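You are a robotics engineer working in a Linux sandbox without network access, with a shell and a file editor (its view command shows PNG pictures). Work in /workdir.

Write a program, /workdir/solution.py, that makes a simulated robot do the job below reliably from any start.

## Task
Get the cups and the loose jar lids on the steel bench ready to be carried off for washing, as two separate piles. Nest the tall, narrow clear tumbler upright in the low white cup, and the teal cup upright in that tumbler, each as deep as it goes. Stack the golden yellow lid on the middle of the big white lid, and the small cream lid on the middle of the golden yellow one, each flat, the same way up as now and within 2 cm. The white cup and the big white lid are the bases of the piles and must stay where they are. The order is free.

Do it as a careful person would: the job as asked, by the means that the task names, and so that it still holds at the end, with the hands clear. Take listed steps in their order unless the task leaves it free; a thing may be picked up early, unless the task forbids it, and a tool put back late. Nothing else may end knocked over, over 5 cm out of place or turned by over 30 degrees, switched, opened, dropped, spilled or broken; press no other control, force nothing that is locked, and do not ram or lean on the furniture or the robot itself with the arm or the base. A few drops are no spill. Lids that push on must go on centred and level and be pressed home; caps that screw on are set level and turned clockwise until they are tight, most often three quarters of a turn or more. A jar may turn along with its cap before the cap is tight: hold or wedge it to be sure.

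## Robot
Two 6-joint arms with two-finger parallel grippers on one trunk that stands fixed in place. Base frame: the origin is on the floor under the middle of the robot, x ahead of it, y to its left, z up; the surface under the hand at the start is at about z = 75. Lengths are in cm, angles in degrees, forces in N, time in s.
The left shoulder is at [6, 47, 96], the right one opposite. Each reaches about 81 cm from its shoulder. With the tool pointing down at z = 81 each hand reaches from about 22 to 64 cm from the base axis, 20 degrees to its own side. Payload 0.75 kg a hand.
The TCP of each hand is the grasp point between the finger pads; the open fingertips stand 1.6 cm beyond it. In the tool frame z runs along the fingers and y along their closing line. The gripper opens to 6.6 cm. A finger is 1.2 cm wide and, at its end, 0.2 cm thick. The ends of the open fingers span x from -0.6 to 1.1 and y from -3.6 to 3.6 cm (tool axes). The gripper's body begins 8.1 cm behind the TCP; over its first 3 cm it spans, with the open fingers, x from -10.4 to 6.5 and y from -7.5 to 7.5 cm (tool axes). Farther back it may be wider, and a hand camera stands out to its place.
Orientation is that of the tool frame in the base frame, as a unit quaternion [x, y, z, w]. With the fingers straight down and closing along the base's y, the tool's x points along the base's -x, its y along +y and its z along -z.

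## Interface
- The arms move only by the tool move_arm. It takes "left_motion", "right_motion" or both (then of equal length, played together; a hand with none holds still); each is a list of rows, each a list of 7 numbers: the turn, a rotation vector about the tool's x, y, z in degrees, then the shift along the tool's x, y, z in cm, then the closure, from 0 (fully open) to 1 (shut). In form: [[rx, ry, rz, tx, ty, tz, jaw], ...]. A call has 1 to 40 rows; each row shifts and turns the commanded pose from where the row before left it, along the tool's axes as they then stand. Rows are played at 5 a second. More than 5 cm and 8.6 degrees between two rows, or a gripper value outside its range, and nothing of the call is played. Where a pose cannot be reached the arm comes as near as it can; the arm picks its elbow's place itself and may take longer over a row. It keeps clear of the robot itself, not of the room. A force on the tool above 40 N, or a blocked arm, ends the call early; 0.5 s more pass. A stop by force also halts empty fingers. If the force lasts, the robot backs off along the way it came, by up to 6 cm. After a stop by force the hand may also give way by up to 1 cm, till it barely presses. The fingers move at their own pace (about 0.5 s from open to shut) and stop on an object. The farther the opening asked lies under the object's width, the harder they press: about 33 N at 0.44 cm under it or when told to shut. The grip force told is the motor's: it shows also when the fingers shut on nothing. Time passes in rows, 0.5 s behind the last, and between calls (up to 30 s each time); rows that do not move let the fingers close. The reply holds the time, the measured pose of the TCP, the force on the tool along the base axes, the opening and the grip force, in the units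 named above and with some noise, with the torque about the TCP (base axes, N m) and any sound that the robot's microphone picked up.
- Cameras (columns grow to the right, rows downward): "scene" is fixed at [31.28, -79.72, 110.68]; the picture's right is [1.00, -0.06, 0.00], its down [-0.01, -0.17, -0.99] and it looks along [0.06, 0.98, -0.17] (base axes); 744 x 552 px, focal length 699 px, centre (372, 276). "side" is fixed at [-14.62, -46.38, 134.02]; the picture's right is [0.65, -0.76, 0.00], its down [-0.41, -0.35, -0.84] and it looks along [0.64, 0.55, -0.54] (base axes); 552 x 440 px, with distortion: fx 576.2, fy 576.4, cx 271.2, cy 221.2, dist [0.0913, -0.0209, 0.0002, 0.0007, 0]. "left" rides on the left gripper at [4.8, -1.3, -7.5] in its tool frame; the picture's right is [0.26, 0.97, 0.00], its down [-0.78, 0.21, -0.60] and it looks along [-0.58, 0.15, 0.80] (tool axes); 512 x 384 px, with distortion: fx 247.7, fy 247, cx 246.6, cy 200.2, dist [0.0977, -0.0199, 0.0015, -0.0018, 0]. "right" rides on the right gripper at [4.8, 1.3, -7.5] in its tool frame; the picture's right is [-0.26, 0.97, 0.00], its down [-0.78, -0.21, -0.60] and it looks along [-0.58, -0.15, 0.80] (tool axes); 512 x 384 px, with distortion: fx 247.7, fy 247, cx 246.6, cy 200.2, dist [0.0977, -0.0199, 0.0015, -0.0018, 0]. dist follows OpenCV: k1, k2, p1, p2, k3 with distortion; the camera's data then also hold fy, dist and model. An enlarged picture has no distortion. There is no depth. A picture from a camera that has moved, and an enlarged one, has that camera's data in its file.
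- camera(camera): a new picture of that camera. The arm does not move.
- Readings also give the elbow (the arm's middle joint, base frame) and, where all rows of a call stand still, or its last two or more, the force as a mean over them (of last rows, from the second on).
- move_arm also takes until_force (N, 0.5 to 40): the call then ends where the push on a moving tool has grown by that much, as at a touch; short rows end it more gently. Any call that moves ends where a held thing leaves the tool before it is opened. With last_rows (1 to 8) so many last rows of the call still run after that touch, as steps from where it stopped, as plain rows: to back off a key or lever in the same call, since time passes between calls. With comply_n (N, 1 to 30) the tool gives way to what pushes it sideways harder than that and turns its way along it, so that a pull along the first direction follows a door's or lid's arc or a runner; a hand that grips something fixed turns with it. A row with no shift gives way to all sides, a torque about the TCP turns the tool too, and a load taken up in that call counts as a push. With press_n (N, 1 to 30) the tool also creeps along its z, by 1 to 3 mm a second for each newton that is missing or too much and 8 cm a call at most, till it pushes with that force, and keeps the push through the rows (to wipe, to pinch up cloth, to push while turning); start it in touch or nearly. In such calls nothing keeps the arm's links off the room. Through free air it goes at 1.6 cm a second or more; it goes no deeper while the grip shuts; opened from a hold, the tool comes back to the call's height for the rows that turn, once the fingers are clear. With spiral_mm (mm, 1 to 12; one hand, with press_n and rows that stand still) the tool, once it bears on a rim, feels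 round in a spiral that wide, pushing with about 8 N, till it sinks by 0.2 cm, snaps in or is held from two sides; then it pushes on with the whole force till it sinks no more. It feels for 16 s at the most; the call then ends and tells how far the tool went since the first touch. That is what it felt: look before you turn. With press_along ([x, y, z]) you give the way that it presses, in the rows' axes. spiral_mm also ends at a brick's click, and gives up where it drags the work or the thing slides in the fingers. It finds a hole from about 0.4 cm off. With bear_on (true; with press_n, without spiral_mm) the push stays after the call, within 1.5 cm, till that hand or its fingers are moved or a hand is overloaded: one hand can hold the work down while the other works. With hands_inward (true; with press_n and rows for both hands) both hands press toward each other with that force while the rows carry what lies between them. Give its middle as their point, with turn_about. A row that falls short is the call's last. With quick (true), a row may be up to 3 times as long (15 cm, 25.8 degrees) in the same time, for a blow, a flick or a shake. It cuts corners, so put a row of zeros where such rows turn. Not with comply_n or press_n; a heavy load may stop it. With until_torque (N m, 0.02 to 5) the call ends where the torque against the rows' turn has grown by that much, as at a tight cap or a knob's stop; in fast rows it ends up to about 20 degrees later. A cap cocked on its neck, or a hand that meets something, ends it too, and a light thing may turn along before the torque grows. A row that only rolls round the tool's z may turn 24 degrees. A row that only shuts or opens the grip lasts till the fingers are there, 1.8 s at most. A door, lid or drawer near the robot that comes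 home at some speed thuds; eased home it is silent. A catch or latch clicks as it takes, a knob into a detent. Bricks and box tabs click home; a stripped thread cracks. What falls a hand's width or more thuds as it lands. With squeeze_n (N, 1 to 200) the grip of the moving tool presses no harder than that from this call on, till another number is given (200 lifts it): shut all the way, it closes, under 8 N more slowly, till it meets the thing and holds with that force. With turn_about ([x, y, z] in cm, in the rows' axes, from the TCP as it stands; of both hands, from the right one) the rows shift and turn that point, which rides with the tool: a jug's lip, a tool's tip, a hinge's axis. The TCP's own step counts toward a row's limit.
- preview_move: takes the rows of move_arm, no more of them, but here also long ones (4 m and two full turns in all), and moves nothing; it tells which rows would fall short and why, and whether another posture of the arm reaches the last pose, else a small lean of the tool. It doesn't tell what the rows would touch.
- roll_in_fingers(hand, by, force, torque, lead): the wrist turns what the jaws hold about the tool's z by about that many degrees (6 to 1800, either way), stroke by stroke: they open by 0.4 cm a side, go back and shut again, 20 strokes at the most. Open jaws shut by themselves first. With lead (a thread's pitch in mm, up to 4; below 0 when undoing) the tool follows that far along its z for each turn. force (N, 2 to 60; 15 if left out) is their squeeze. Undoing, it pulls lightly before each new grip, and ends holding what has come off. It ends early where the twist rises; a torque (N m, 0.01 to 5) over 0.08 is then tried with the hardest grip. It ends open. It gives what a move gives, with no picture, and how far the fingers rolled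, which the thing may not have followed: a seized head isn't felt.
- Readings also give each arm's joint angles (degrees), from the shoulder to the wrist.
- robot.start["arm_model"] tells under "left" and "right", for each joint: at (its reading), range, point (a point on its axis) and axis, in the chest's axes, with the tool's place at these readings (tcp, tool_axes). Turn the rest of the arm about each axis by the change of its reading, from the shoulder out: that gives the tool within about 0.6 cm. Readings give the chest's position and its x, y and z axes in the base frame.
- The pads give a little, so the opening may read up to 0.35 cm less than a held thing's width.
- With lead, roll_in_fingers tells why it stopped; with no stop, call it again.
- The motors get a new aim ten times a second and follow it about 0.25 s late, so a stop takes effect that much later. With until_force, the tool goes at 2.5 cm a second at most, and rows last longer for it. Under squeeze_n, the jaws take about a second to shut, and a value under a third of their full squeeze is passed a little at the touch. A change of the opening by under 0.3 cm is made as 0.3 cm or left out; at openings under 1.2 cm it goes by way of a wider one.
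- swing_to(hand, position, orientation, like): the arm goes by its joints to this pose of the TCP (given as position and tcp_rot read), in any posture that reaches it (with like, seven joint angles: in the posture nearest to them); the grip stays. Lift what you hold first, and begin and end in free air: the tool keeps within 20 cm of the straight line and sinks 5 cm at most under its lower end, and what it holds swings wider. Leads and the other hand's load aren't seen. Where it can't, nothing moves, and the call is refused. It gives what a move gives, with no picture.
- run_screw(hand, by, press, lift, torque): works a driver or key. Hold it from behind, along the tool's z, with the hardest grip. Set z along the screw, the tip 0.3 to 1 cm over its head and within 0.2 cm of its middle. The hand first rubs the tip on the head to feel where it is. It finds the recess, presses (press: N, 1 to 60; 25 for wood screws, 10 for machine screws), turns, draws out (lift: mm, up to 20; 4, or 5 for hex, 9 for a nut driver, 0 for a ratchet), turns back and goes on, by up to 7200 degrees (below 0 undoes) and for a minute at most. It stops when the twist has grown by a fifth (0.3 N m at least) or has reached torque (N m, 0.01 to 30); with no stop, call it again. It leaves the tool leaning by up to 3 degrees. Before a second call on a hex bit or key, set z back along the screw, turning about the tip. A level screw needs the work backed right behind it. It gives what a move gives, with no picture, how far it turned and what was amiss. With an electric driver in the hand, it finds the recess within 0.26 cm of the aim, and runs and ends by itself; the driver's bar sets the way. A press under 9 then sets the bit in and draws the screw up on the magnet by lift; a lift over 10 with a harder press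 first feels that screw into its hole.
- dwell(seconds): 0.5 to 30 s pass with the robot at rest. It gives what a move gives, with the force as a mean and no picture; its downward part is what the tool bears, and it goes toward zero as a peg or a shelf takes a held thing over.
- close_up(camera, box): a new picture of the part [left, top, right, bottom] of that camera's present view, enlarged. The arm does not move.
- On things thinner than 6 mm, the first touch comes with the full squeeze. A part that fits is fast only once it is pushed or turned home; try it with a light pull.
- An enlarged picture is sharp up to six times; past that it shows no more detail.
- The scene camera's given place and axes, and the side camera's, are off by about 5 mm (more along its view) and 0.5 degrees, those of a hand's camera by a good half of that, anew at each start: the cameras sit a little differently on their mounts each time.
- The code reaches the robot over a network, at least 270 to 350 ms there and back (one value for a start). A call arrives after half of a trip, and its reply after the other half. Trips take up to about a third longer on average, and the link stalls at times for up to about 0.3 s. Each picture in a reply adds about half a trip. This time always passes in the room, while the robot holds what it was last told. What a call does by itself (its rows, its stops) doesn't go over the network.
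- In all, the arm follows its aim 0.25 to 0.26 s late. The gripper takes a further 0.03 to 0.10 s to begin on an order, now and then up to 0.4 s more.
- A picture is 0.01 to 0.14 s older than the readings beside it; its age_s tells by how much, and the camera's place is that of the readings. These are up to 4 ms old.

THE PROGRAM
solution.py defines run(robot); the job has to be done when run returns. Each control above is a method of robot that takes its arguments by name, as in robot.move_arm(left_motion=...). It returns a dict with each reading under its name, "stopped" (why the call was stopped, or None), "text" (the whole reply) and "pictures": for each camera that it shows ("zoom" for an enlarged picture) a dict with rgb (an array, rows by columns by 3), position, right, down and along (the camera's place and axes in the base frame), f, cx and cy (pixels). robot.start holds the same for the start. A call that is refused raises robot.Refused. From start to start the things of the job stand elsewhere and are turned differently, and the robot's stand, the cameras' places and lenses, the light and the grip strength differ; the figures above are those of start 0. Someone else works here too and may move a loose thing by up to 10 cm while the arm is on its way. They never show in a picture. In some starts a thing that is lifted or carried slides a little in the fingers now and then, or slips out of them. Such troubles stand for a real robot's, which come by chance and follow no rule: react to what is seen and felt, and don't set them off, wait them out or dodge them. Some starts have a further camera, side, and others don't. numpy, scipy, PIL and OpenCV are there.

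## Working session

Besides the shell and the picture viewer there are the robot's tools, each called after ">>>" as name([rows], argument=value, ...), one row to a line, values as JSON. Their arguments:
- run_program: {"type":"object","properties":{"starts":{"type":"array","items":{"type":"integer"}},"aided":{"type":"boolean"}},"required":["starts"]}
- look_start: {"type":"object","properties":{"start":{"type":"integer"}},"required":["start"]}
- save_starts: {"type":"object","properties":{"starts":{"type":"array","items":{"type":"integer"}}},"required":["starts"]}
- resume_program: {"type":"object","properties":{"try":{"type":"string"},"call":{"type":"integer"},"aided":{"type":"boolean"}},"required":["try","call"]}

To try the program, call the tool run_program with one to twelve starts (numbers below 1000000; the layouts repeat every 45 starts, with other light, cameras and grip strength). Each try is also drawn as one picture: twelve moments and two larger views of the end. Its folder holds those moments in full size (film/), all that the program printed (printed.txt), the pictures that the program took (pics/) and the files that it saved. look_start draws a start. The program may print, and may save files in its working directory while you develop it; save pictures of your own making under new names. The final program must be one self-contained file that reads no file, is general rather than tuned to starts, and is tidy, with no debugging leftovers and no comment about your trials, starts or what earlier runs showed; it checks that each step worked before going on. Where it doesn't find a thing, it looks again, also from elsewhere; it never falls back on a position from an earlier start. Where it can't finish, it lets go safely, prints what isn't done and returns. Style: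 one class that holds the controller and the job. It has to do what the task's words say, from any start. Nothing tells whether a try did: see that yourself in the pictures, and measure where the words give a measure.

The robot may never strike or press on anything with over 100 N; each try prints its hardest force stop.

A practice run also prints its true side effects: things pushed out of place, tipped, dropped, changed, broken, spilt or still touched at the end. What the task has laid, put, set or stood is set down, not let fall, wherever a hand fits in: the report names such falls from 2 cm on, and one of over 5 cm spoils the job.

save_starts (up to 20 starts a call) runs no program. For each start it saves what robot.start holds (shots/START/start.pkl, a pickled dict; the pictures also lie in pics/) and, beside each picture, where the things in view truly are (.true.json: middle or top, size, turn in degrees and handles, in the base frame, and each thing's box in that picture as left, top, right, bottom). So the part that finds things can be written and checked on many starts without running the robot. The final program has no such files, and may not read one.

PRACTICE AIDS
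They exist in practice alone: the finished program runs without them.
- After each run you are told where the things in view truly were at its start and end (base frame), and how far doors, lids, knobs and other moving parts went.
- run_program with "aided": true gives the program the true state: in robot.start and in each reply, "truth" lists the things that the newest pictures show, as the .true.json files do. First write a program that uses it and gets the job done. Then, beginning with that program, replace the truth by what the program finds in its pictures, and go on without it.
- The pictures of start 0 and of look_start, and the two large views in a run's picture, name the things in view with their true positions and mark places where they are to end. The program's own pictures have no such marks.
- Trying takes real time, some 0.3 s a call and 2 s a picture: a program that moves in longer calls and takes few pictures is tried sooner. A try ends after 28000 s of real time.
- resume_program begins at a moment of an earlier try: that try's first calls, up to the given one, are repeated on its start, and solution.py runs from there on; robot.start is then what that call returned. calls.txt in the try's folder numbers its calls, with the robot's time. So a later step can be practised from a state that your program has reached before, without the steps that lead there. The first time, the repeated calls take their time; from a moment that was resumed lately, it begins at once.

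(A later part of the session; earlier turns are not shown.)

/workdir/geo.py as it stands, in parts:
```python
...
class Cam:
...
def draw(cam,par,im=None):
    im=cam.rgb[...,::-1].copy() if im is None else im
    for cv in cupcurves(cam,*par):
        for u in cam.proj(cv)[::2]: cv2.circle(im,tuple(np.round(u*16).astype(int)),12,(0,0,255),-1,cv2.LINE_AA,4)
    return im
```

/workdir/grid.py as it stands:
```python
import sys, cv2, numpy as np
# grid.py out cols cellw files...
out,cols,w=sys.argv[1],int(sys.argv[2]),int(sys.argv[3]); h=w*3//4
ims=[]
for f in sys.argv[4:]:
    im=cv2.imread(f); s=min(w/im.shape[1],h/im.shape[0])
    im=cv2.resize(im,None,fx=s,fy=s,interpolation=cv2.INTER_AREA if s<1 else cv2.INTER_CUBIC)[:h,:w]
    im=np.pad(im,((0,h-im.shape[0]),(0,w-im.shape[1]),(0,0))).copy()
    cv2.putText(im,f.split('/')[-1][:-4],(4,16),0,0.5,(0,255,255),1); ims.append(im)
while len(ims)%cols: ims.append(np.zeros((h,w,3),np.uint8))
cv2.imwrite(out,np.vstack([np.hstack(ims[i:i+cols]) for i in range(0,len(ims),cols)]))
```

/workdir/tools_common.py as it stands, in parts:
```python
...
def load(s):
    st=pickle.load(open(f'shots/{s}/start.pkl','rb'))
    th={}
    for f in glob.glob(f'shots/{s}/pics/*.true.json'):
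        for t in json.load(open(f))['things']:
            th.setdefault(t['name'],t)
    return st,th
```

View /workdir/view/a.png

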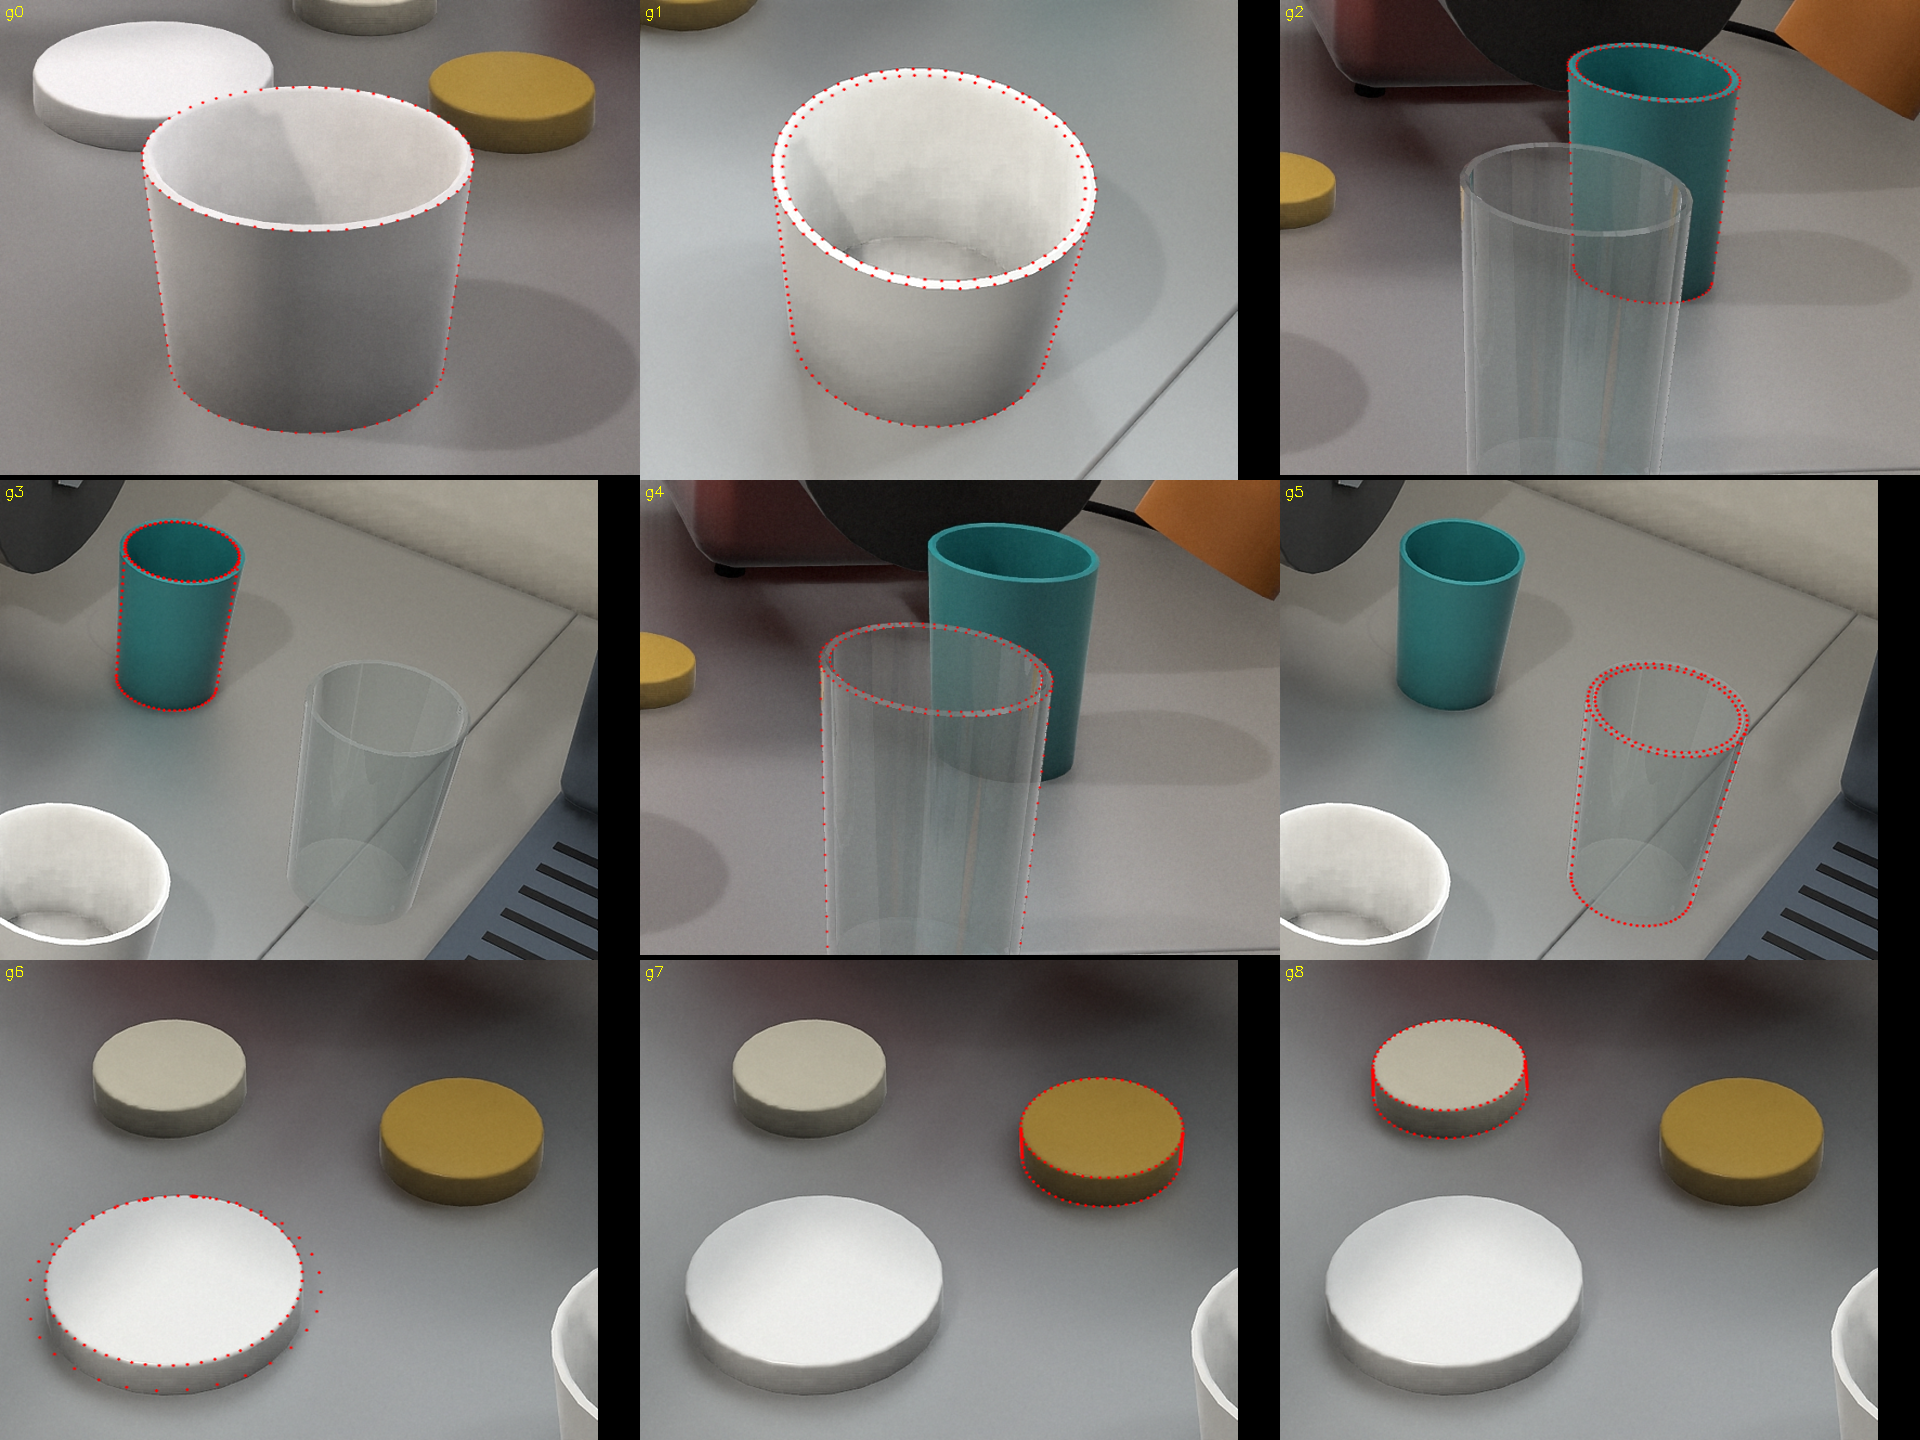

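```bash
cd /workdir; cat > devlib.py <<'E'
import numpy as np, pickle
from scipy.spatial.transform import Rotation as Rot
DOWN=np.diag([-1.,1,-1])
def tool(az,tilt,lean=0):
    return (Rot.from_euler('z',az,degrees=True)*Rot.from_euler('y',-tilt,degrees=True)*Rot.from_euler('x',lean,degrees=True)).as_matrix()@DOWN
class Dev:
    def __init__(s,robot):
        s.r=robot; s.last=robot.start; s.log=[]
        s.cmd={h:s.pose(h) for h in('left','right')}; s.jaw={'left':0,'right':0}
    def pose(s,h): return np.array(s.last[h+'_position']),Rot.from_quat(s.last[h+'_tcp_rot']).as_matrix()
    def go(s,h,p,R,jaw=None,step=3,deg=6,hold=0,**kw):
        p0,R0=s.cmd[h]; p=np.array(p,float)
        if jaw is not None: s.jaw[h]=jaw
        rv=Rot.from_matrix(R0.T@R).as_rotvec(); n=max(1,int(np.ceil(max(np.linalg.norm(p-p0)/step,np.degrees(np.linalg.norm(rv))/deg))))
        rows=[]; Rc=R0
        for i in range(n):
            rows.append([*np.degrees(rv/n),*(Rc.T@(p-p0)/n),s.jaw[h]]); Rc=Rc@Rot.from_rotvec(rv/n).as_matrix()
        rows+=[[0]*6+[s.jaw[h]]]*hold
        rows=[[float(v) for v in r] for r in rows]
        for i in range(0,len(rows),40): s.last=s.r.move_arm(**{h+'_motion':rows[i:i+40]},**kw)
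        s.cmd[h]=(p,R); s.show(h)
    def show(s,h):
        p,R=s.cmd[h]; q,Q=s.pose(h)
        print(h,'t',s.last['t'],'cmd',np.round(p,2),'err',np.round(q-p,2),'rot',np.round(Rot.from_matrix(Q@R.T).as_rotvec(degrees=True),1),'F',s.last[h+'_contact_force'],'w',s.last[h+'_width'],s.last['stopped'] or '',[k for k in s.last if 'short' in k])
    def snap(s,c,tag=''):
        r=s.r.camera(camera=c); s.log.append(dict(cam=c,pic=r['pictures'][c],last={k:v for k,v in s.last.items() if k!='pictures'},truth=r.get('truth'),tag=tag)); return r
    def save(s): pickle.dump(dict(start=s.r.start,log=s.log),open('log.pkl','wb'))
E
cat > solution.py <<'E'
import sys; sys.path.insert(0,'/workdir')
from devlib import *
def run(robot):
    d=Dev(robot)
    d.go('left',[25,35,110],tool(-20,0))
    for p,az,t in [([30,-15,112],30,0),([34,-15,100],30,0),([34,-15,100],60,0),([34,-15,100],0,0),([30,-10,100],45,0),([35,-12,98],45,20),([36,-14,95],45,35),([40,-10,100],45,20),([44,-12,102],45,0),([30,-5,95],30,0),([30,-5,90],30,15),([32,-4,85],40,20),([30,-15,105],30,0)]:
        d.go('right',p,tool(az,t)); 
        d.last=robot.dwell(seconds=0.5); d.show('right')
        d.snap('right')
    p=np.array([30,-15,105.]); R=tool(30,0)
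    print('still')
    for i in range(4): d.go('right',p,R)
    d.last=robot.dwell(seconds=5); d.show('right')
    for ax in range(3):
        print('steps',ax)
        for dd in [.2,.2,.2,.2,-.2,-.2,-.2,-.2]:
            p=p.copy(); p[ax]+=dd; d.go('right',p,R,hold=1)
    d.go('right',[25,-35,110],tool(20,0))
    for p,az,t in [([30,10,112],-30,0),([34,10,100],-30,0),([34,10,100],-60,0),([34,10,100],0,0),([30,5,100],-45,0),([35,8,98],-45,20),([32,10,92],-45,35),([32,8,85],-50,20),([30,15,105],-30,0)]:
        d.go('left',p,tool(az,t)); 
        d.last=robot.dwell(seconds=0.5); d.show('left')
        d.snap('left')
    d.save()
E
```

```text
(no output)
```

>>> run_program(starts=[0,3], aided=true)

```text
start 0: the program ran to its end; ended at 130 s after 97 calls; force stops 0; side effects: none; picture: runs/004_start0/film.png
truly, at the start (base frame, cm): tooth glass middle [50.1, -22.7, 80.3], turned -96.0 degrees; weighing cup middle [36.0, -15.4, 78.0], turned 20.0 degrees; rinsing cup middle [58.1, -7.3, 79.3], turned 14.0 degrees; day cream lid middle [44.0, 0.0, 75.6], turned 90.0 degrees; night cream lid middle [32.0, 2.0, 75.6], turned 90.0 degrees; eye balm lid middle [40.0, 10.0, 75.6], turned 90.0 degrees; shoe polisher switch middle [48.5, 23.0, 85.0], slid to 0.0 (shut 0.0, open 2.2); polishing brush middle [58.0, 4.3, 87.0], turned to -0.0 degrees (shut 0.0, open 360.0); shoe dryer middle [48.5, -42.0, 87.5], turned -90.0 degrees; shoe polisher middle [58.0, 19.0, 85.0], turned -90.0 degrees
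truly, at the end (base frame, cm): tooth glass middle [50.1, -22.7, 80.3], turned -96.0 degrees; weighing cup middle [36.0, -15.4, 78.0], turned 20.0 degrees; rinsing cup middle [58.1, -7.3, 79.3], turned 14.0 degrees; day cream lid middle [44.0, 0.0, 75.6], turned 90.0 degrees; night cream lid middle [32.0, 2.0, 75.6], turned 90.0 degrees; eye balm lid middle [40.0, 10.0, 75.6], turned 90.0 degrees; shoe polisher switch middle [48.5, 23.0, 85.0], slid to 0.0 (shut 0.0, open 2.2); shoe polisher middle [58.0, 19.0, 85.0], turned -90.0 degrees; polishing brush middle [58.0, 4.3, 87.0], turned to -0.0 degrees (shut 0.0, open 360.0); left ankle boot middle [32.0, 52.0, 84.3], turned 90.0 degrees; shoe dryer middle [48.5, -42.0, 87.5], turned -90.0 degrees
truly, parts that move: shoe polisher switch slides from 0 (shut) to 22 (open) mm: 0 at the start, 0 to 0 on the way, 0 at the end; polishing brush turns from 0 (shut) to 360 (open) degrees: -0 at the start, -0 to -0 on the way, -0 at the end; dehumidifier switch slides from 0 (shut) to 20 (open) mm: 0 at the start, 0 to 0 on the way, 0 at the end; shoe dryer start button slides from 0 (shut) to 3 (open) mm: -0 at the start, -0 to -0 on the way, -0 at the end
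] w 6.6  []
right t 88.2 cmd [ 30.  -15.  105.6] err [ 0.04  0.1  -0.63] rot [-1.1  0.4 -0.2] F [3.2, 5.3, 0.7] w 6.6  []
right t 89.5 cmd [ 30.  -15.  105.4] err [ 0.06  0.14 -0.57] rot [-0.9  0.3 -0.2] F [7.9, 12.4, 5.3] w 6.6  []
right t 90.7 cmd [ 30.  -15.  105.2] err [ 0.1   0.15 -0.5 ] rot [-0.8  0.3 -0.2] F [7.2, 11.4, 6.1] w 6.6  []
right t 91.9 cmd [ 30. -15. 105.] err [ 0.09  0.15 -0.45] rot [-0.8  0.3 -0.2] F [8.9, 10.8, 6.2] w 6.6  []
right t 94.7 cmd [ 25. -35. 110.] err [ 0.1   0.43 -0.22] rot [ 0.  -0.1  0.3] F [7.8, 6.6, 5.2] w 6.6  []
left t 97.4 cmd [ 30.  10. 112.] err [-0.27  0.38  0.45] rot [-0.6 -0.3  0.1] F [-10.4, 17.8, -13.9] w 6.6  []
left t 98.8 cmd [ 30.  10. 112.] err [-0.21  0.21  0.51] rot [-0.6 -0.3 -0. ] F [-10.9, 17.9, -14.5] w 6.6  []
left t 101.1 cmd [ 34.  10. 100.] err [-0.18 -0.12  1.02] rot [-0.9 -0.6  0.1] F [2.1, -3.7, 6.8] w 6.6  []
left t 102.4 cmd [ 34.  10. 100.] err [-0.13 -0.08  0.9 ] rot [-0.9 -0.6  0.1] F [0.5, -3.5, 6.5] w 6.6  []
left t 104.8 cmd [ 34.  10. 100.] err [-0.01 -0.02  0.55] rot [-0.7 -0.5  0.3] F [4.3, -5.9, 6.8] w 6.6  []
left t 106.2 cmd [ 34.  10. 100.] err [-0.02 -0.01  0.5 ] rot [-0.6 -0.4  0.3] F [3.0, -3.8, 6.0] w 6.6  []
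left t 109.6 cmd [ 34.  10. 100.] err [-0.09  0.06  0.41] rot [-0.3 -0.2 -0.3] F [-8.9, 11.0, -4.3] w 6.6  []
left t 110.9 cmd [ 34.  10. 100.] err [-0.09  0.06  0.42] rot [-0.3 -0.2 -0.2] F [-8.3, 9.7, -3.6] w 6.6  []
left t 113.9 cmd [ 30.   5. 100.] err [0.05 0.3  0.38] rot [-0.2 -0.2  0.4] F [-10.9, 18.9, -7.0] w 6.6  []
left t 115.2 cmd [ 30.   5. 100.] err [0.05 0.25 0.42] rot [-0.2 -0.3  0.1] F [-9.8, 18.0, -7.1] w 6.6  []
left t 117.3 cmd [35.  8. 98.] err [-0.14 -0.11 -0.86] rot [ 0.8  1.  -0. ] F [9.5, -15.9, 1.8] w 6.6  []
left t 118.7 cmd [35.  8. 98.] err [-0.15 -0.05 -0.92] rot [ 0.8  1.  -0.1] F [10.1, -15.8, 1.6] w 6.6  []
left t 120.7 cmd [32. 10. 92.] err [ 0.05  0.06 -0.63] rot [0.8 0.7 0.4] F [8.3, -13.2, -2.7] w 6.6  []
left t 122.0 cmd [32. 10. 92.] err [-0.04  0.13 -0.67] rot [0.7 0.5 0.2] F [9.5, -12.6, -3.0] w 6.6  []
left t 123.9 cmd [32.  8. 85.] err [-0.29  0.08  0.4 ] rot [-0.6 -0.3 -0. ] F [-9.2, 11.1, 1.6] w 6.6  []
left t 125.3 cmd [32.  8. 85.] err [-0.25  0.01  0.34] rot [-0.5 -0.2  0.1] F [-7.9, 10.7, 0.4] w 6.6  []
left t 128.2 cmd [ 30.  15. 105.] err [-0.11 -0.14 -1.25] rot [ 1.   0.6 -0.3] F [-1.7, -0.2, -8.4] w 6.6  []
left t 129.5 cmd [ 30.  15. 105.] err [-0.12 -0.12 -1.12] rot [ 1.   0.6 -0.2] F [-0.2, -0.9, -7.4] w 6.6  []

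start 3: the program ran to its end; ended at 134 s after 97 calls; force stops 0; side effects: none; picture: runs/004_start3/film.png
truly, at the start (base frame, cm): tooth glass middle [51.8, -20.0, 80.3], turned -91.0 degrees; weighing cup middle [30.3, -17.3, 78.0], turned -22.0 degrees; rinsing cup middle [44.2, -10.6, 79.3], turned 171.0 degrees; day cream lid middle [44.0, 0.0, 75.6], turned 90.0 degrees; night cream lid middle [32.0, 2.0, 75.6], turned 90.0 degrees; eye balm lid middle [40.0, 10.0, 75.6], turned 90.0 degrees; shoe polisher switch middle [48.5, 23.0, 85.0], slid to 0.0 (shut 0.0, open 2.2); polishing brush middle [58.0, 4.3, 87.0], turned to -0.0 degrees (shut 0.0, open 360.0); shoe dryer middle [48.5, -42.0, 87.5], turned -90.0 degrees; shoe polisher middle [58.0, 19.0, 85.0], turned -90.0 degrees; shoe dryer start button middle [59.7, -52.0, 89.0], slid to -0.0 (shut 0.0, open 0.3)
truly, at the end (base frame, cm): tooth glass middle [51.8, -20.0, 80.3], turned -91.0 degrees; weighing cup middle [30.3, -17.3, 78.0], turned -22.0 degrees; rinsing cup middle [44.2, -10.6, 79.3], turned 171.0 degrees; day cream lid middle [44.0, 0.0, 75.6], turned 90.0 degrees; night cream lid middle [32.0, 2.0, 75.6], turned 90.0 degrees; eye balm lid middle [40.0, 10.0, 75.6], turned 90.0 degrees; shoe polisher switch middle [48.5, 23.0, 85.0], slid to 0.0 (shut 0.0, open 2.2); shoe polisher middle [58.0, 19.0, 85.0], turned -90.0 degrees; polishing brush middle [58.0, 4.3, 87.0], turned to -0.0 degrees (shut 0.0, open 360.0); shoe dryer middle [48.5, -42.0, 87.5], turned -90.0 degrees; left ankle boot middle [32.0, 52.0, 84.3], turned 90.0 degrees
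truly, parts that move: shoe polisher switch slides from 0 (shut) to 22 (open) mm: 0 at the start, 0 to 0 on the way, 0 at the end; polishing brush turns from 0 (shut) to 360 (open) degrees: -0 at the start, -0 to -0 on the way, -0 at the end; shoe dryer start button slides from 0 (shut) to 3 (open) mm: -0 at the start, -0 to -0 on the way, -0 at the end
t t 90.8 cmd [ 30.  -15.  105.6] err [ 0.04 -0.03 -0.51] rot [-1.   0.1  0.1] F [-2.0, -2.6, -3.2] w 6.59  []
right t 92.0 cmd [ 30.  -15.  105.4] err [ 0.12  0.06 -0.3 ] rot [-0.7 -0.2  0.1] F [6.7, 9.5, 5.8] w 6.59  []
right t 93.4 cmd [ 30.  -15.  105.2] err [ 0.1   0.05 -0.29] rot [-0.7 -0.2  0.1] F [7.8, 10.1, 6.7] w 6.59  []
right t 94.6 cmd [ 30. -15. 105.] err [ 0.09  0.02 -0.4 ] rot [-0.7 -0.1  0.1] F [6.8, 9.6, 6.3] w 6.59  []
right t 97.1 cmd [ 25. -35. 110.] err [ 0.18  0.16 -0.2 ] rot [ 0.  -0.1  0.2] F [9.3, 6.7, 5.8] w 6.59  []
left t 99.8 cmd [ 30.  10. 112.] err [0.02 0.48 0.3 ] rot [-0.3 -0.2 -0. ] F [-11.8, 17.8, -14.4] w 6.59  []
left t 101.2 cmd [ 30.  10. 112.] err [0.06 0.39 0.32] rot [-0.4 -0.2 -0.1] F [-11.7, 18.3, -14.8] w 6.59  []
left t 103.6 cmd [ 34.  10. 100.] err [-0.05  0.02  0.99] rot [-0.8 -0.4 -0. ] F [1.8, -4.2, 7.0] w 6.59  []
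left t 105.0 cmd [ 34.  10. 100.] err [-0.01  0.06  0.89] rot [-0.8 -0.4  0.1] F [1.3, -3.5, 6.8] w 6.59  []
left t 107.8 cmd [ 34.  10. 100.] err [-0.01  0.05  0.67] rot [-0.6 -0.3  0.4] F [0.6, -0.8, 2.8] w 6.59  []
left t 109.2 cmd [ 34.  10. 100.] err [-0.02  0.05  0.62] rot [-0.5 -0.2  0.3] F [3.2, -5.0, 6.0] w 6.59  []
left t 112.7 cmd [ 34.  10. 100.] err [-0.04  0.06  0.54] rot [-0.3 -0.2 -0.5] F [0.3, -0.5, 4.4] w 6.59  []
left t 114.1 cmd [ 34.  10. 100.] err [-0.04  0.07  0.51] rot [-0.3 -0.2 -0.5] F [0.1, -0.2, 3.6] w 6.59  []
left t 117.2 cmd [ 30.   5. 100.] err [-0.02  0.22  0.46] rot [-0.2 -0.4  0.4] F [-10.6, 19.6, -8.0] w 6.59  []
left t 118.7 cmd [ 30.   5. 100.] err [-0.03  0.18  0.48] rot [-0.1 -0.3  0.2] F [-10.1, 19.0, -8.2] w 6.59  []
left t 120.9 cmd [35.  8. 98.] err [-0.32 -0.14 -0.74] rot [0.9 1.1 0.2] F [10.8, -15.5, 2.5] w 6.59  []
left t 122.3 cmd [35.  8. 98.] err [-0.31 -0.06 -0.73] rot [0.7 1.  0.3] F [9.4, -15.6, 1.9] w 6.59  []
left t 124.4 cmd [32. 10. 92.] err [ 0.1   0.07 -0.61] rot [1.1 0.5 0.7] F [9.1, -13.7, -2.9] w 6.59  []
left t 125.8 cmd [32. 10. 92.] err [ 0.01  0.12 -0.68] rot [1.  0.3 0.4] F [8.6, -12.5, -2.5] w 6.59  []
left t 127.8 cmd [32.  8. 85.] err [-0.34  0.06  0.4 ] rot [-0.5 -0.4 -0. ] F [-8.6, 13.0, 1.0] w 6.59  []
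left t 129.2 cmd [32.  8. 85.] err [-0.33  0.    0.33] rot [-0.4 -0.2 -0. ] F [-8.2, 11.8, -0.4] w 6.59  []
left t 132.3 cmd [ 30.  15. 105.] err [-0.04 -0.06 -1.02] rot [ 1.1  0.4 -0.4] F [-1.3, 0.5, -8.4] w 6.59  []
left t 133.7 cmd [ 30.  15. 105.] err [-0.04 -0.04 -0.87] rot [ 1.   0.3 -0.4] F [-1.6, 0.4, -8.0] w 6.59  []
```

```bash
cd /workdir; ls runs; cat runs/*4_start0/printed.txt
```

```text
003_start0
004_start0
004_start3
left t 2.8 cmd [ 25.  35. 110.] err [ 0.22 -0.21 -0.11] rot [-0.5 -0.   0.1] F [9.1, -6.3, 6.2] w 6.6  []
right t 4.6 cmd [ 30. -15. 112.] err [-0.11 -0.23  0.04] rot [-0.  -0.4 -0.6] F [-9.4, -12.2, -10.8] w 6.6  []
right t 6.0 cmd [ 30. -15. 112.] err [-0.11 -0.15  0.07] rot [-0.  -0.4 -0.5] F [-8.8, -12.2, -10.4] w 6.6  []
right t 8.4 cmd [ 34. -15. 100.] err [-0.11 -0.04  0.56] rot [ 0.3 -0.5 -0.2] F [-0.4, 1.3, 5.8] w 6.6  []
right t 9.7 cmd [ 34. -15. 100.] err [-0.07 -0.08  0.44] rot [ 0.1 -0.4 -0.2] F [0.3, 1.7, 5.3] w 6.6  []
right t 12.0 cmd [ 34. -15. 100.] err [-0.05 -0.05  0.16] rot [-0.1 -0.2 -0.3] F [-4.7, -4.7, -0.9] w 6.6  []
right t 13.4 cmd [ 34. -15. 100.] err [-0.04 -0.05  0.16] rot [-0.1 -0.2 -0.2] F [-4.9, -4.3, -0.4] w 6.6  []
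right t 16.7 cmd [ 34. -15. 100.] err [-0.02 -0.01  0.2 ] rot [-0.1 -0.2  0.5] F [-5.2, -6.3, -1.7] w 6.6  []
right t 18.1 cmd [ 34. -15. 100.] err [-0.01  0.    0.21] rot [-0.1 -0.3  0.2] F [-8.9, -10.5, -4.5] w 6.6  []
right t 21.0 cmd [ 30. -10. 100.] err [ 0.11 -0.29  0.2 ] rot [-0.2 -0.4 -0.4] F [-8.9, -14.0, -6.4] w 6.6  []
right t 22.3 cmd [ 30. -10. 100.] err [ 0.09 -0.25  0.18] rot [-0.3 -0.5 -0.2] F [-7.1, -13.7, -4.5] w 6.6  []
right t 24.5 cmd [ 35. -12.  98.] err [-0.08  0.16 -0.79] rot [-1.4  0.8  0.1] F [9.7, 13.6, 0.9] w 6.6  []
right t 25.9 cmd [ 35. -12.  98.] err [-0.04  0.1  -0.83] rot [-1.3  0.8  0.1] F [8.7, 13.5, 1.4] w 6.6  []
right t 27.8 cmd [ 36. -14.  95.] err [-0.02  0.1  -0.91] rot [-1.3  0.7  0.3] F [9.4, 11.2, -1.6] w 6.6  []
right t 29.1 cmd [ 36. -14.  95.] err [-0.03  0.05 -0.96] rot [-1.2  0.5  0.3] F [9.5, 11.4, -0.7] w 6.6  []
right t 31.1 cmd [ 40. -10. 100.] err [-0.21 -0.24  0.03] rot [ 0.2 -0.4  0.3] F [-11.3, -10.4, -4.4] w 6.6  []
right t 32.5 cmd [ 40. -10. 100.] err [-0.14 -0.19  0.1 ] rot [ 0.1 -0.2  0.2] F [-11.8, -11.4, -4.2] w 6.6  []
right t 34.6 cmd [ 44. -12. 102.] err [-0.15  0.    0.07] rot [ 0.1 -0.3  0. ] F [-17.3, -16.1, -9.4] w 6.6  []
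right t 35.9 cmd [ 44. -12. 102.] err [-0.06 -0.02  0.11] rot [-0.1 -0.   0.1] F [-18.2, -15.7, -9.2] w 6.6  []
right t 38.6 cmd [30. -5. 95.] err [ 0.13  0.02 -1.38] rot [-1.6  0.5  0.3] F [10.9, 19.5, 0.5] w 6.6  []
right t 39.9 cmd [30. -5. 95.] err [ 0.08  0.04 -1.41] rot [-1.6  0.5  0.3] F [11.1, 17.3, -0.6] w 6.6  []
right t 41.8 cmd [30. -5. 90.] err [ 0.12 -0.08 -1.52] rot [-2.   0.7 -0.3] F [8.5, 15.7, -3.5] w 6.6  []
right t 43.3 cmd [30. -5. 90.] err [ 0.14 -0.1  -1.55] rot [-1.8  0.4 -0.3] F [8.0, 14.5, -2.7] w 6.6  []
right t 45.1 cmd [32. -4. 85.] err [0.11 0.16 0.59] rot [ 0.  -0.5 -0.2] F [0.5, 3.1, 5.9] w 6.6  []
right t 46.4 cmd [32. -4. 85.] err [0.14 0.2  0.5 ] rot [ 0.1 -0.6 -0.1] F [1.2, 2.4, 5.6] w 6.6  []
right t 49.3 cmd [ 30. -15. 105.] err [ 0.05  0.29 -1.28] rot [-1.3  0.4  0.1] F [-0.2, 2.1, -8.3] w 6.6  []
right t 50.8 cmd [ 30. -15. 105.] err [ 0.01  0.23 -1.08] rot [-1.3  0.6  0.1] F [0.7, 1.2, -6.7] w 6.6  []
still
right t 52.3 cmd [ 30. -15. 105.] err [ 0.03  0.23 -1.01] rot [-1.3  0.5  0.1] F [0.9, 1.7, -5.7] w 6.6  []
right t 53.4 cmd [ 30. -15. 105.] err [ 0.04  0.23 -0.98] rot [-1.2  0.5  0. ] F [0.2, 3.3, -5.1] w 6.6  []
right t 54.5 cmd [ 30. -15. 105.] err [ 0.04  0.23 -0.94] rot [-1.2  0.5  0. ] F [2.0, 1.9, -5.5] w 6.6  []
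right t 55.6 cmd [ 30. -15. 105.] err [ 0.05  0.23 -0.91] rot [-1.2  0.5  0. ] F [0.6, 3.4, -4.1] w 6.6  []
right t 61.5 cmd [ 30. -15. 105.] err [ 0.08  0.21 -0.77] rot [-1.   0.3  0. ] F [2.6, 4.6, -2.8] w 6.6  []
steps 0
right t 62.8 cmd [ 30.2 -15.  105. ] err [-0.02  0.15 -0.73] rot [-1.   0.3 -0.1] F [-3.8, -3.6, -7.3] w 6.6  []
right t 64.0 cmd [ 30.4 -15.  105. ] err [-0.01  0.1  -0.64] rot [-0.8  0.3 -0.2] F [-3.8, -4.4, -8.0] w 6.6  []
right t 65.3 cmd [ 30.6 -15.  105. ] err [-0.13  0.03 -0.57] rot [-0.8  0.3 -0.2] F [-6.5, -5.1, -6.6] w 6.6  []
right t 66.5 cmd [ 30.8 -15.  105. ] err [-0.15  0.   -0.39] rot [-0.6 -0.  -0.2] F [-6.6, -5.7, -8.0] w 6.6  []
right t 67.8 cmd [ 30.6 -15.  105. ] err [ 0.06  0.   -0.37] rot [-0.6 -0.  -0.2] F [0.5, 3.0, -0.1] w 6.6  []
right t 69.2 cmd [ 30.4 -15.  105. ] err [ 0.26 -0.01 -0.38] rot [-0.6 -0.  -0.2] F [7.6, 7.0, 4.7] w 6.6  []
right t 70.5 cmd [ 30.2 -15.  105. ] err [ 0.26  0.04 -0.53] rot [-0.8  0.3 -0.2] F [9.1, 10.3, 6.5] w 6.6  []
right t 71.7 cmd [ 30. -15. 105.] err [ 0.31  0.07 -0.56] rot [-0.9  0.2 -0.1] F [9.1, 11.2, 5.2] w 6.6  []
steps 1
right t 73.0 cmd [ 30.  -14.8 105. ] err [ 0.18 -0.05 -0.58] rot [-0.9  0.2 -0.1] F [4.5, 4.0, 1.4] w 6.6  []
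right t 74.2 cmd [ 30.  -14.6 105. ] err [ 0.1  -0.14 -0.53] rot [-0.8  0.3 -0.1] F [-3.7, -5.9, -7.1] w 6.6  []
right t 75.4 cmd [ 30.  -14.4 105. ] err [ 0.1  -0.18 -0.31] rot [-0.5 -0.  -0.1] F [-4.8, -8.6, -8.0] w 6.6  []
right t 76.7 cmd [ 30.  -14.2 105. ] err [ 0.01 -0.2  -0.14] rot [-0.3 -0.2 -0.1] F [-6.5, -10.4, -7.6] w 6.6  []
right t 77.9 cmd [ 30.  -14.4 105. ] err [ 0.01  0.01 -0.13] rot [-0.3 -0.2 -0.1] F [-0.1, 0.2, 0.9] w 6.6  []
right t 79.2 cmd [ 30.  -14.6 105. ] err [ 0.01  0.2  -0.14] rot [-0.3 -0.2 -0.1] F [3.2, 6.5, 3.1] w 6.6  []
right t 80.4 cmd [ 30.  -14.8 105. ] err [ 0.04  0.18 -0.41] rot [-0.6  0.1 -0.1] F [6.5, 10.3, 5.1] w 6.6  []
right t 81.7 cmd [ 30. -15. 105.] err [ 0.11  0.22 -0.53] rot [-0.8  0.3 -0.1] F [7.1, 11.0, 5.3] w 6.6  []
steps 2
right t 83.0 cmd [ 30.  -15.  105.2] err [ 0.1   0.21 -0.73] rot [-0.8  0.3 -0.1] F [3.3, 3.0, -3.0] w 6.6  []
right t 84.3 cmd [ 30.  -15.  105.4] err [ 0.05  0.15 -0.89] rot [-0.9  0.3 -0.1] F [-0.8, 1.1, -6.6] w 6.6  []
right t 85.6 cmd [ 30.  -15.  105.6] err [ 0.02  0.08 -0.95] rot [-1.1  0.4 -0.1] F [-2.6, -1.8, -7.9] w 6.6  []
right t 87.0 cmd [ 30.  -15.  105.8] err [ 0.03  0.1  -0.86] rot [-1.1  0.4 -0.2] F [-2.4, -2.5, -8.1] w 6.6  []
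right t 88.2 cmd [ 30.  -15.  105.6] err [ 0.04  0.1  -0.63] rot [-1.1  0.4 -0.2] F [3.2, 5.3, 0.7] w 6.6  []
right t 89.5 cmd [ 30.  -15.  105.4] err [ 0.06  0.14 -0.57] rot [-0.9  0.3 -0.2] F [7.9, 12.4, 5.3] w 6.6  []
right t 90.7 cmd [ 30.  -15.  105.2] err [ 0.1   0.15 -0.5 ] rot [-0.8  0.3 -0.2] F [7.2, 11.4, 6.1] w 6.6  []
right t 91.9 cmd [ 30. -15. 105.] err [ 0.09  0.15 -0.45] rot [-0.8  0.3 -0.2] F [8.9, 10.8, 6.2] w 6.6  []
right t 94.7 cmd [ 25. -35. 110.] err [ 0.1   0.43 -0.22] rot [ 0.  -0.1  0.3] F [7.8, 6.6, 5.2] w 6.6  []
left t 97.4 cmd [ 30.  10. 112.] err [-0.27  0.38  0.45] rot [-0.6 -0.3  0.1] F [-10.4, 17.8, -13.9] w 6.6  []
left t 98.8 cmd [ 30.  10. 112.] err [-0.21  0.21  0.51] rot [-0.6 -0.3 -0. ] F [-10.9, 17.9, -14.5] w 6.6  []
left t 101.1 cmd [ 34.  10. 100.] err [-0.18 -0.12  1.02] rot [-0.9 -0.6  0.1] F [2.1, -3.7, 6.8] w 6.6  []
left t 102.4 cmd [ 34.  10. 100.] err [-0.13 -0.08  0.9 ] rot [-0.9 -0.6  0.1] F [0.5, -3.5, 6.5] w 6.6  []
left t 104.8 cmd [ 34.  10. 100.] err [-0.01 -0.02  0.55] rot [-0.7 -0.5  0.3] F [4.3, -5.9, 6.8] w 6.6  []
left t 106.2 cmd [ 34.  10. 100.] err [-0.02 -0.01  0.5 ] rot [-0.6 -0.4  0.3] F [3.0, -3.8, 6.0] w 6.6  []
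left t 109.6 cmd [ 34.  10. 100.] err [-0.09  0.06  0.41] rot [-0.3 -0.2 -0.3] F [-8.9, 11.0, -4.3] w 6.6  []
left t 110.9 cmd [ 34.  10. 100.] err [-0.09  0.06  0.42] rot [-0.3 -0.2 -0.2] F [-8.3, 9.7, -3.6] w 6.6  []
left t 113.9 cmd [ 30.   5. 100.] err [0.05 0.3  0.38] rot [-0.2 -0.2  0.4] F [-10.9, 18.9, -7.0] w 6.6  []
left t 115.2 cmd [ 30.   5. 100.] err [0.05 0.25 0.42] rot [-0.2 -0.3  0.1] F [-9.8, 18.0, -7.1] w 6.6  []
left t 117.3 cmd [35.  8. 98.] err [-0.14 -0.11 -0.86] rot [ 0.8  1.  -0. ] F [9.5, -15.9, 1.8] w 6.6  []
left t 118.7 cmd [35.  8. 98.] err [-0.15 -0.05 -0.92] rot [ 0.8  1.  -0.1] F [10.1, -15.8, 1.6] w 6.6  []
left t 120.7 cmd [32. 10. 92.] err [ 0.05  0.06 -0.63] rot [0.8 0.7 0.4] F [8.3, -13.2, -2.7] w 6.6  []
left t 122.0 cmd [32. 10. 92.] err [-0.04  0.13 -0.67] rot [0.7 0.5 0.2] F [9.5, -12.6, -3.0] w 6.6  []
left t 123.9 cmd [32.  8. 85.] err [-0.29  0.08  0.4 ] rot [-0.6 -0.3 -0. ] F [-9.2, 11.1, 1.6] w 6.6  []
left t 125.3 cmd [32.  8. 85.] err [-0.25  0.01  0.34] rot [-0.5 -0.2  0.1] F [-7.9, 10.7, 0.4] w 6.6  []
left t 128.2 cmd [ 30.  15. 105.] err [-0.11 -0.14 -1.25] rot [ 1.   0.6 -0.3] F [-1.7, -0.2, -8.4] w 6.6  []
left t 129.5 cmd [ 30.  15. 105.] err [-0.12 -0.12 -1.12] rot [ 1.   0.6 -0.2] F [-0.2, -0.9, -7.4] w 6.6  []
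```

```bash
cd /workdir; cat > m2.py <<'E'
import pickle,sys
from geo import *
OBJ={'tooth glass':(10.5,3.55,2.95,.3),'weighing cup':(6,4.47,3.7,.3),'rinsing cup':(8.5,3.28,2.7,.3),'day cream lid':(1.25,2.78,2.78,0),'night cream lid':(1.25,4.08,4.08,0),'eye balm lid':(1.25,2.68,2.68,0)}
if __name__=='__main__':
  L=pickle.load(open(sys.argv[1]+'/log.pkl','rb')); tr={t['name']:t for t in L['start']['truth']}
  print(L['log'][0]['truth'][:2])
  for i,e in enumerate(L['log']):
    cam=Cam(e['pic']); im=cam.rgb[...,::-1].copy()
    for n,g in OBJ.items(): draw(cam,[*tr[n]['centre'][:2],75,*g],im)
    cv2.imwrite(f'view/h{i:02d}.png',im)
E
python3 m2.py runs/004_start0; python3 grid.py view/a.png 4 480 view/h{00,01,02,03,05,06,08,10,11,13,19,20}.png; ls runs/004_start0/pics | head -20
```

```text
[{'name': 'tooth glass', 'centre': [50.1, -22.7, 80.3], 'size': [7.2, 6.8, 10.5], 'yaw': -96.0, 'tilt': 0, 'foot_top_z': [75.0, 85.5]}, {'name': 'weighing cup', 'centre': [36.0, -15.4, 78.0], 'size': [9.0, 8.6, 6.0], 'yaw': 20.0, 'tilt': 0, 'foot_top_z': [75.0, 81.0]}]
000_left.json
000_left.png
000_right.json
000_right.png
000_scene.json
000_scene.png
000_side.json
000_side.png
005_right.json
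005_right.png
008_right.json
008_right.png
012_right.json
012_right.png
016_right.json
016_right.png
019_right.json
019_right.png
023_right.json
023_right.png
```

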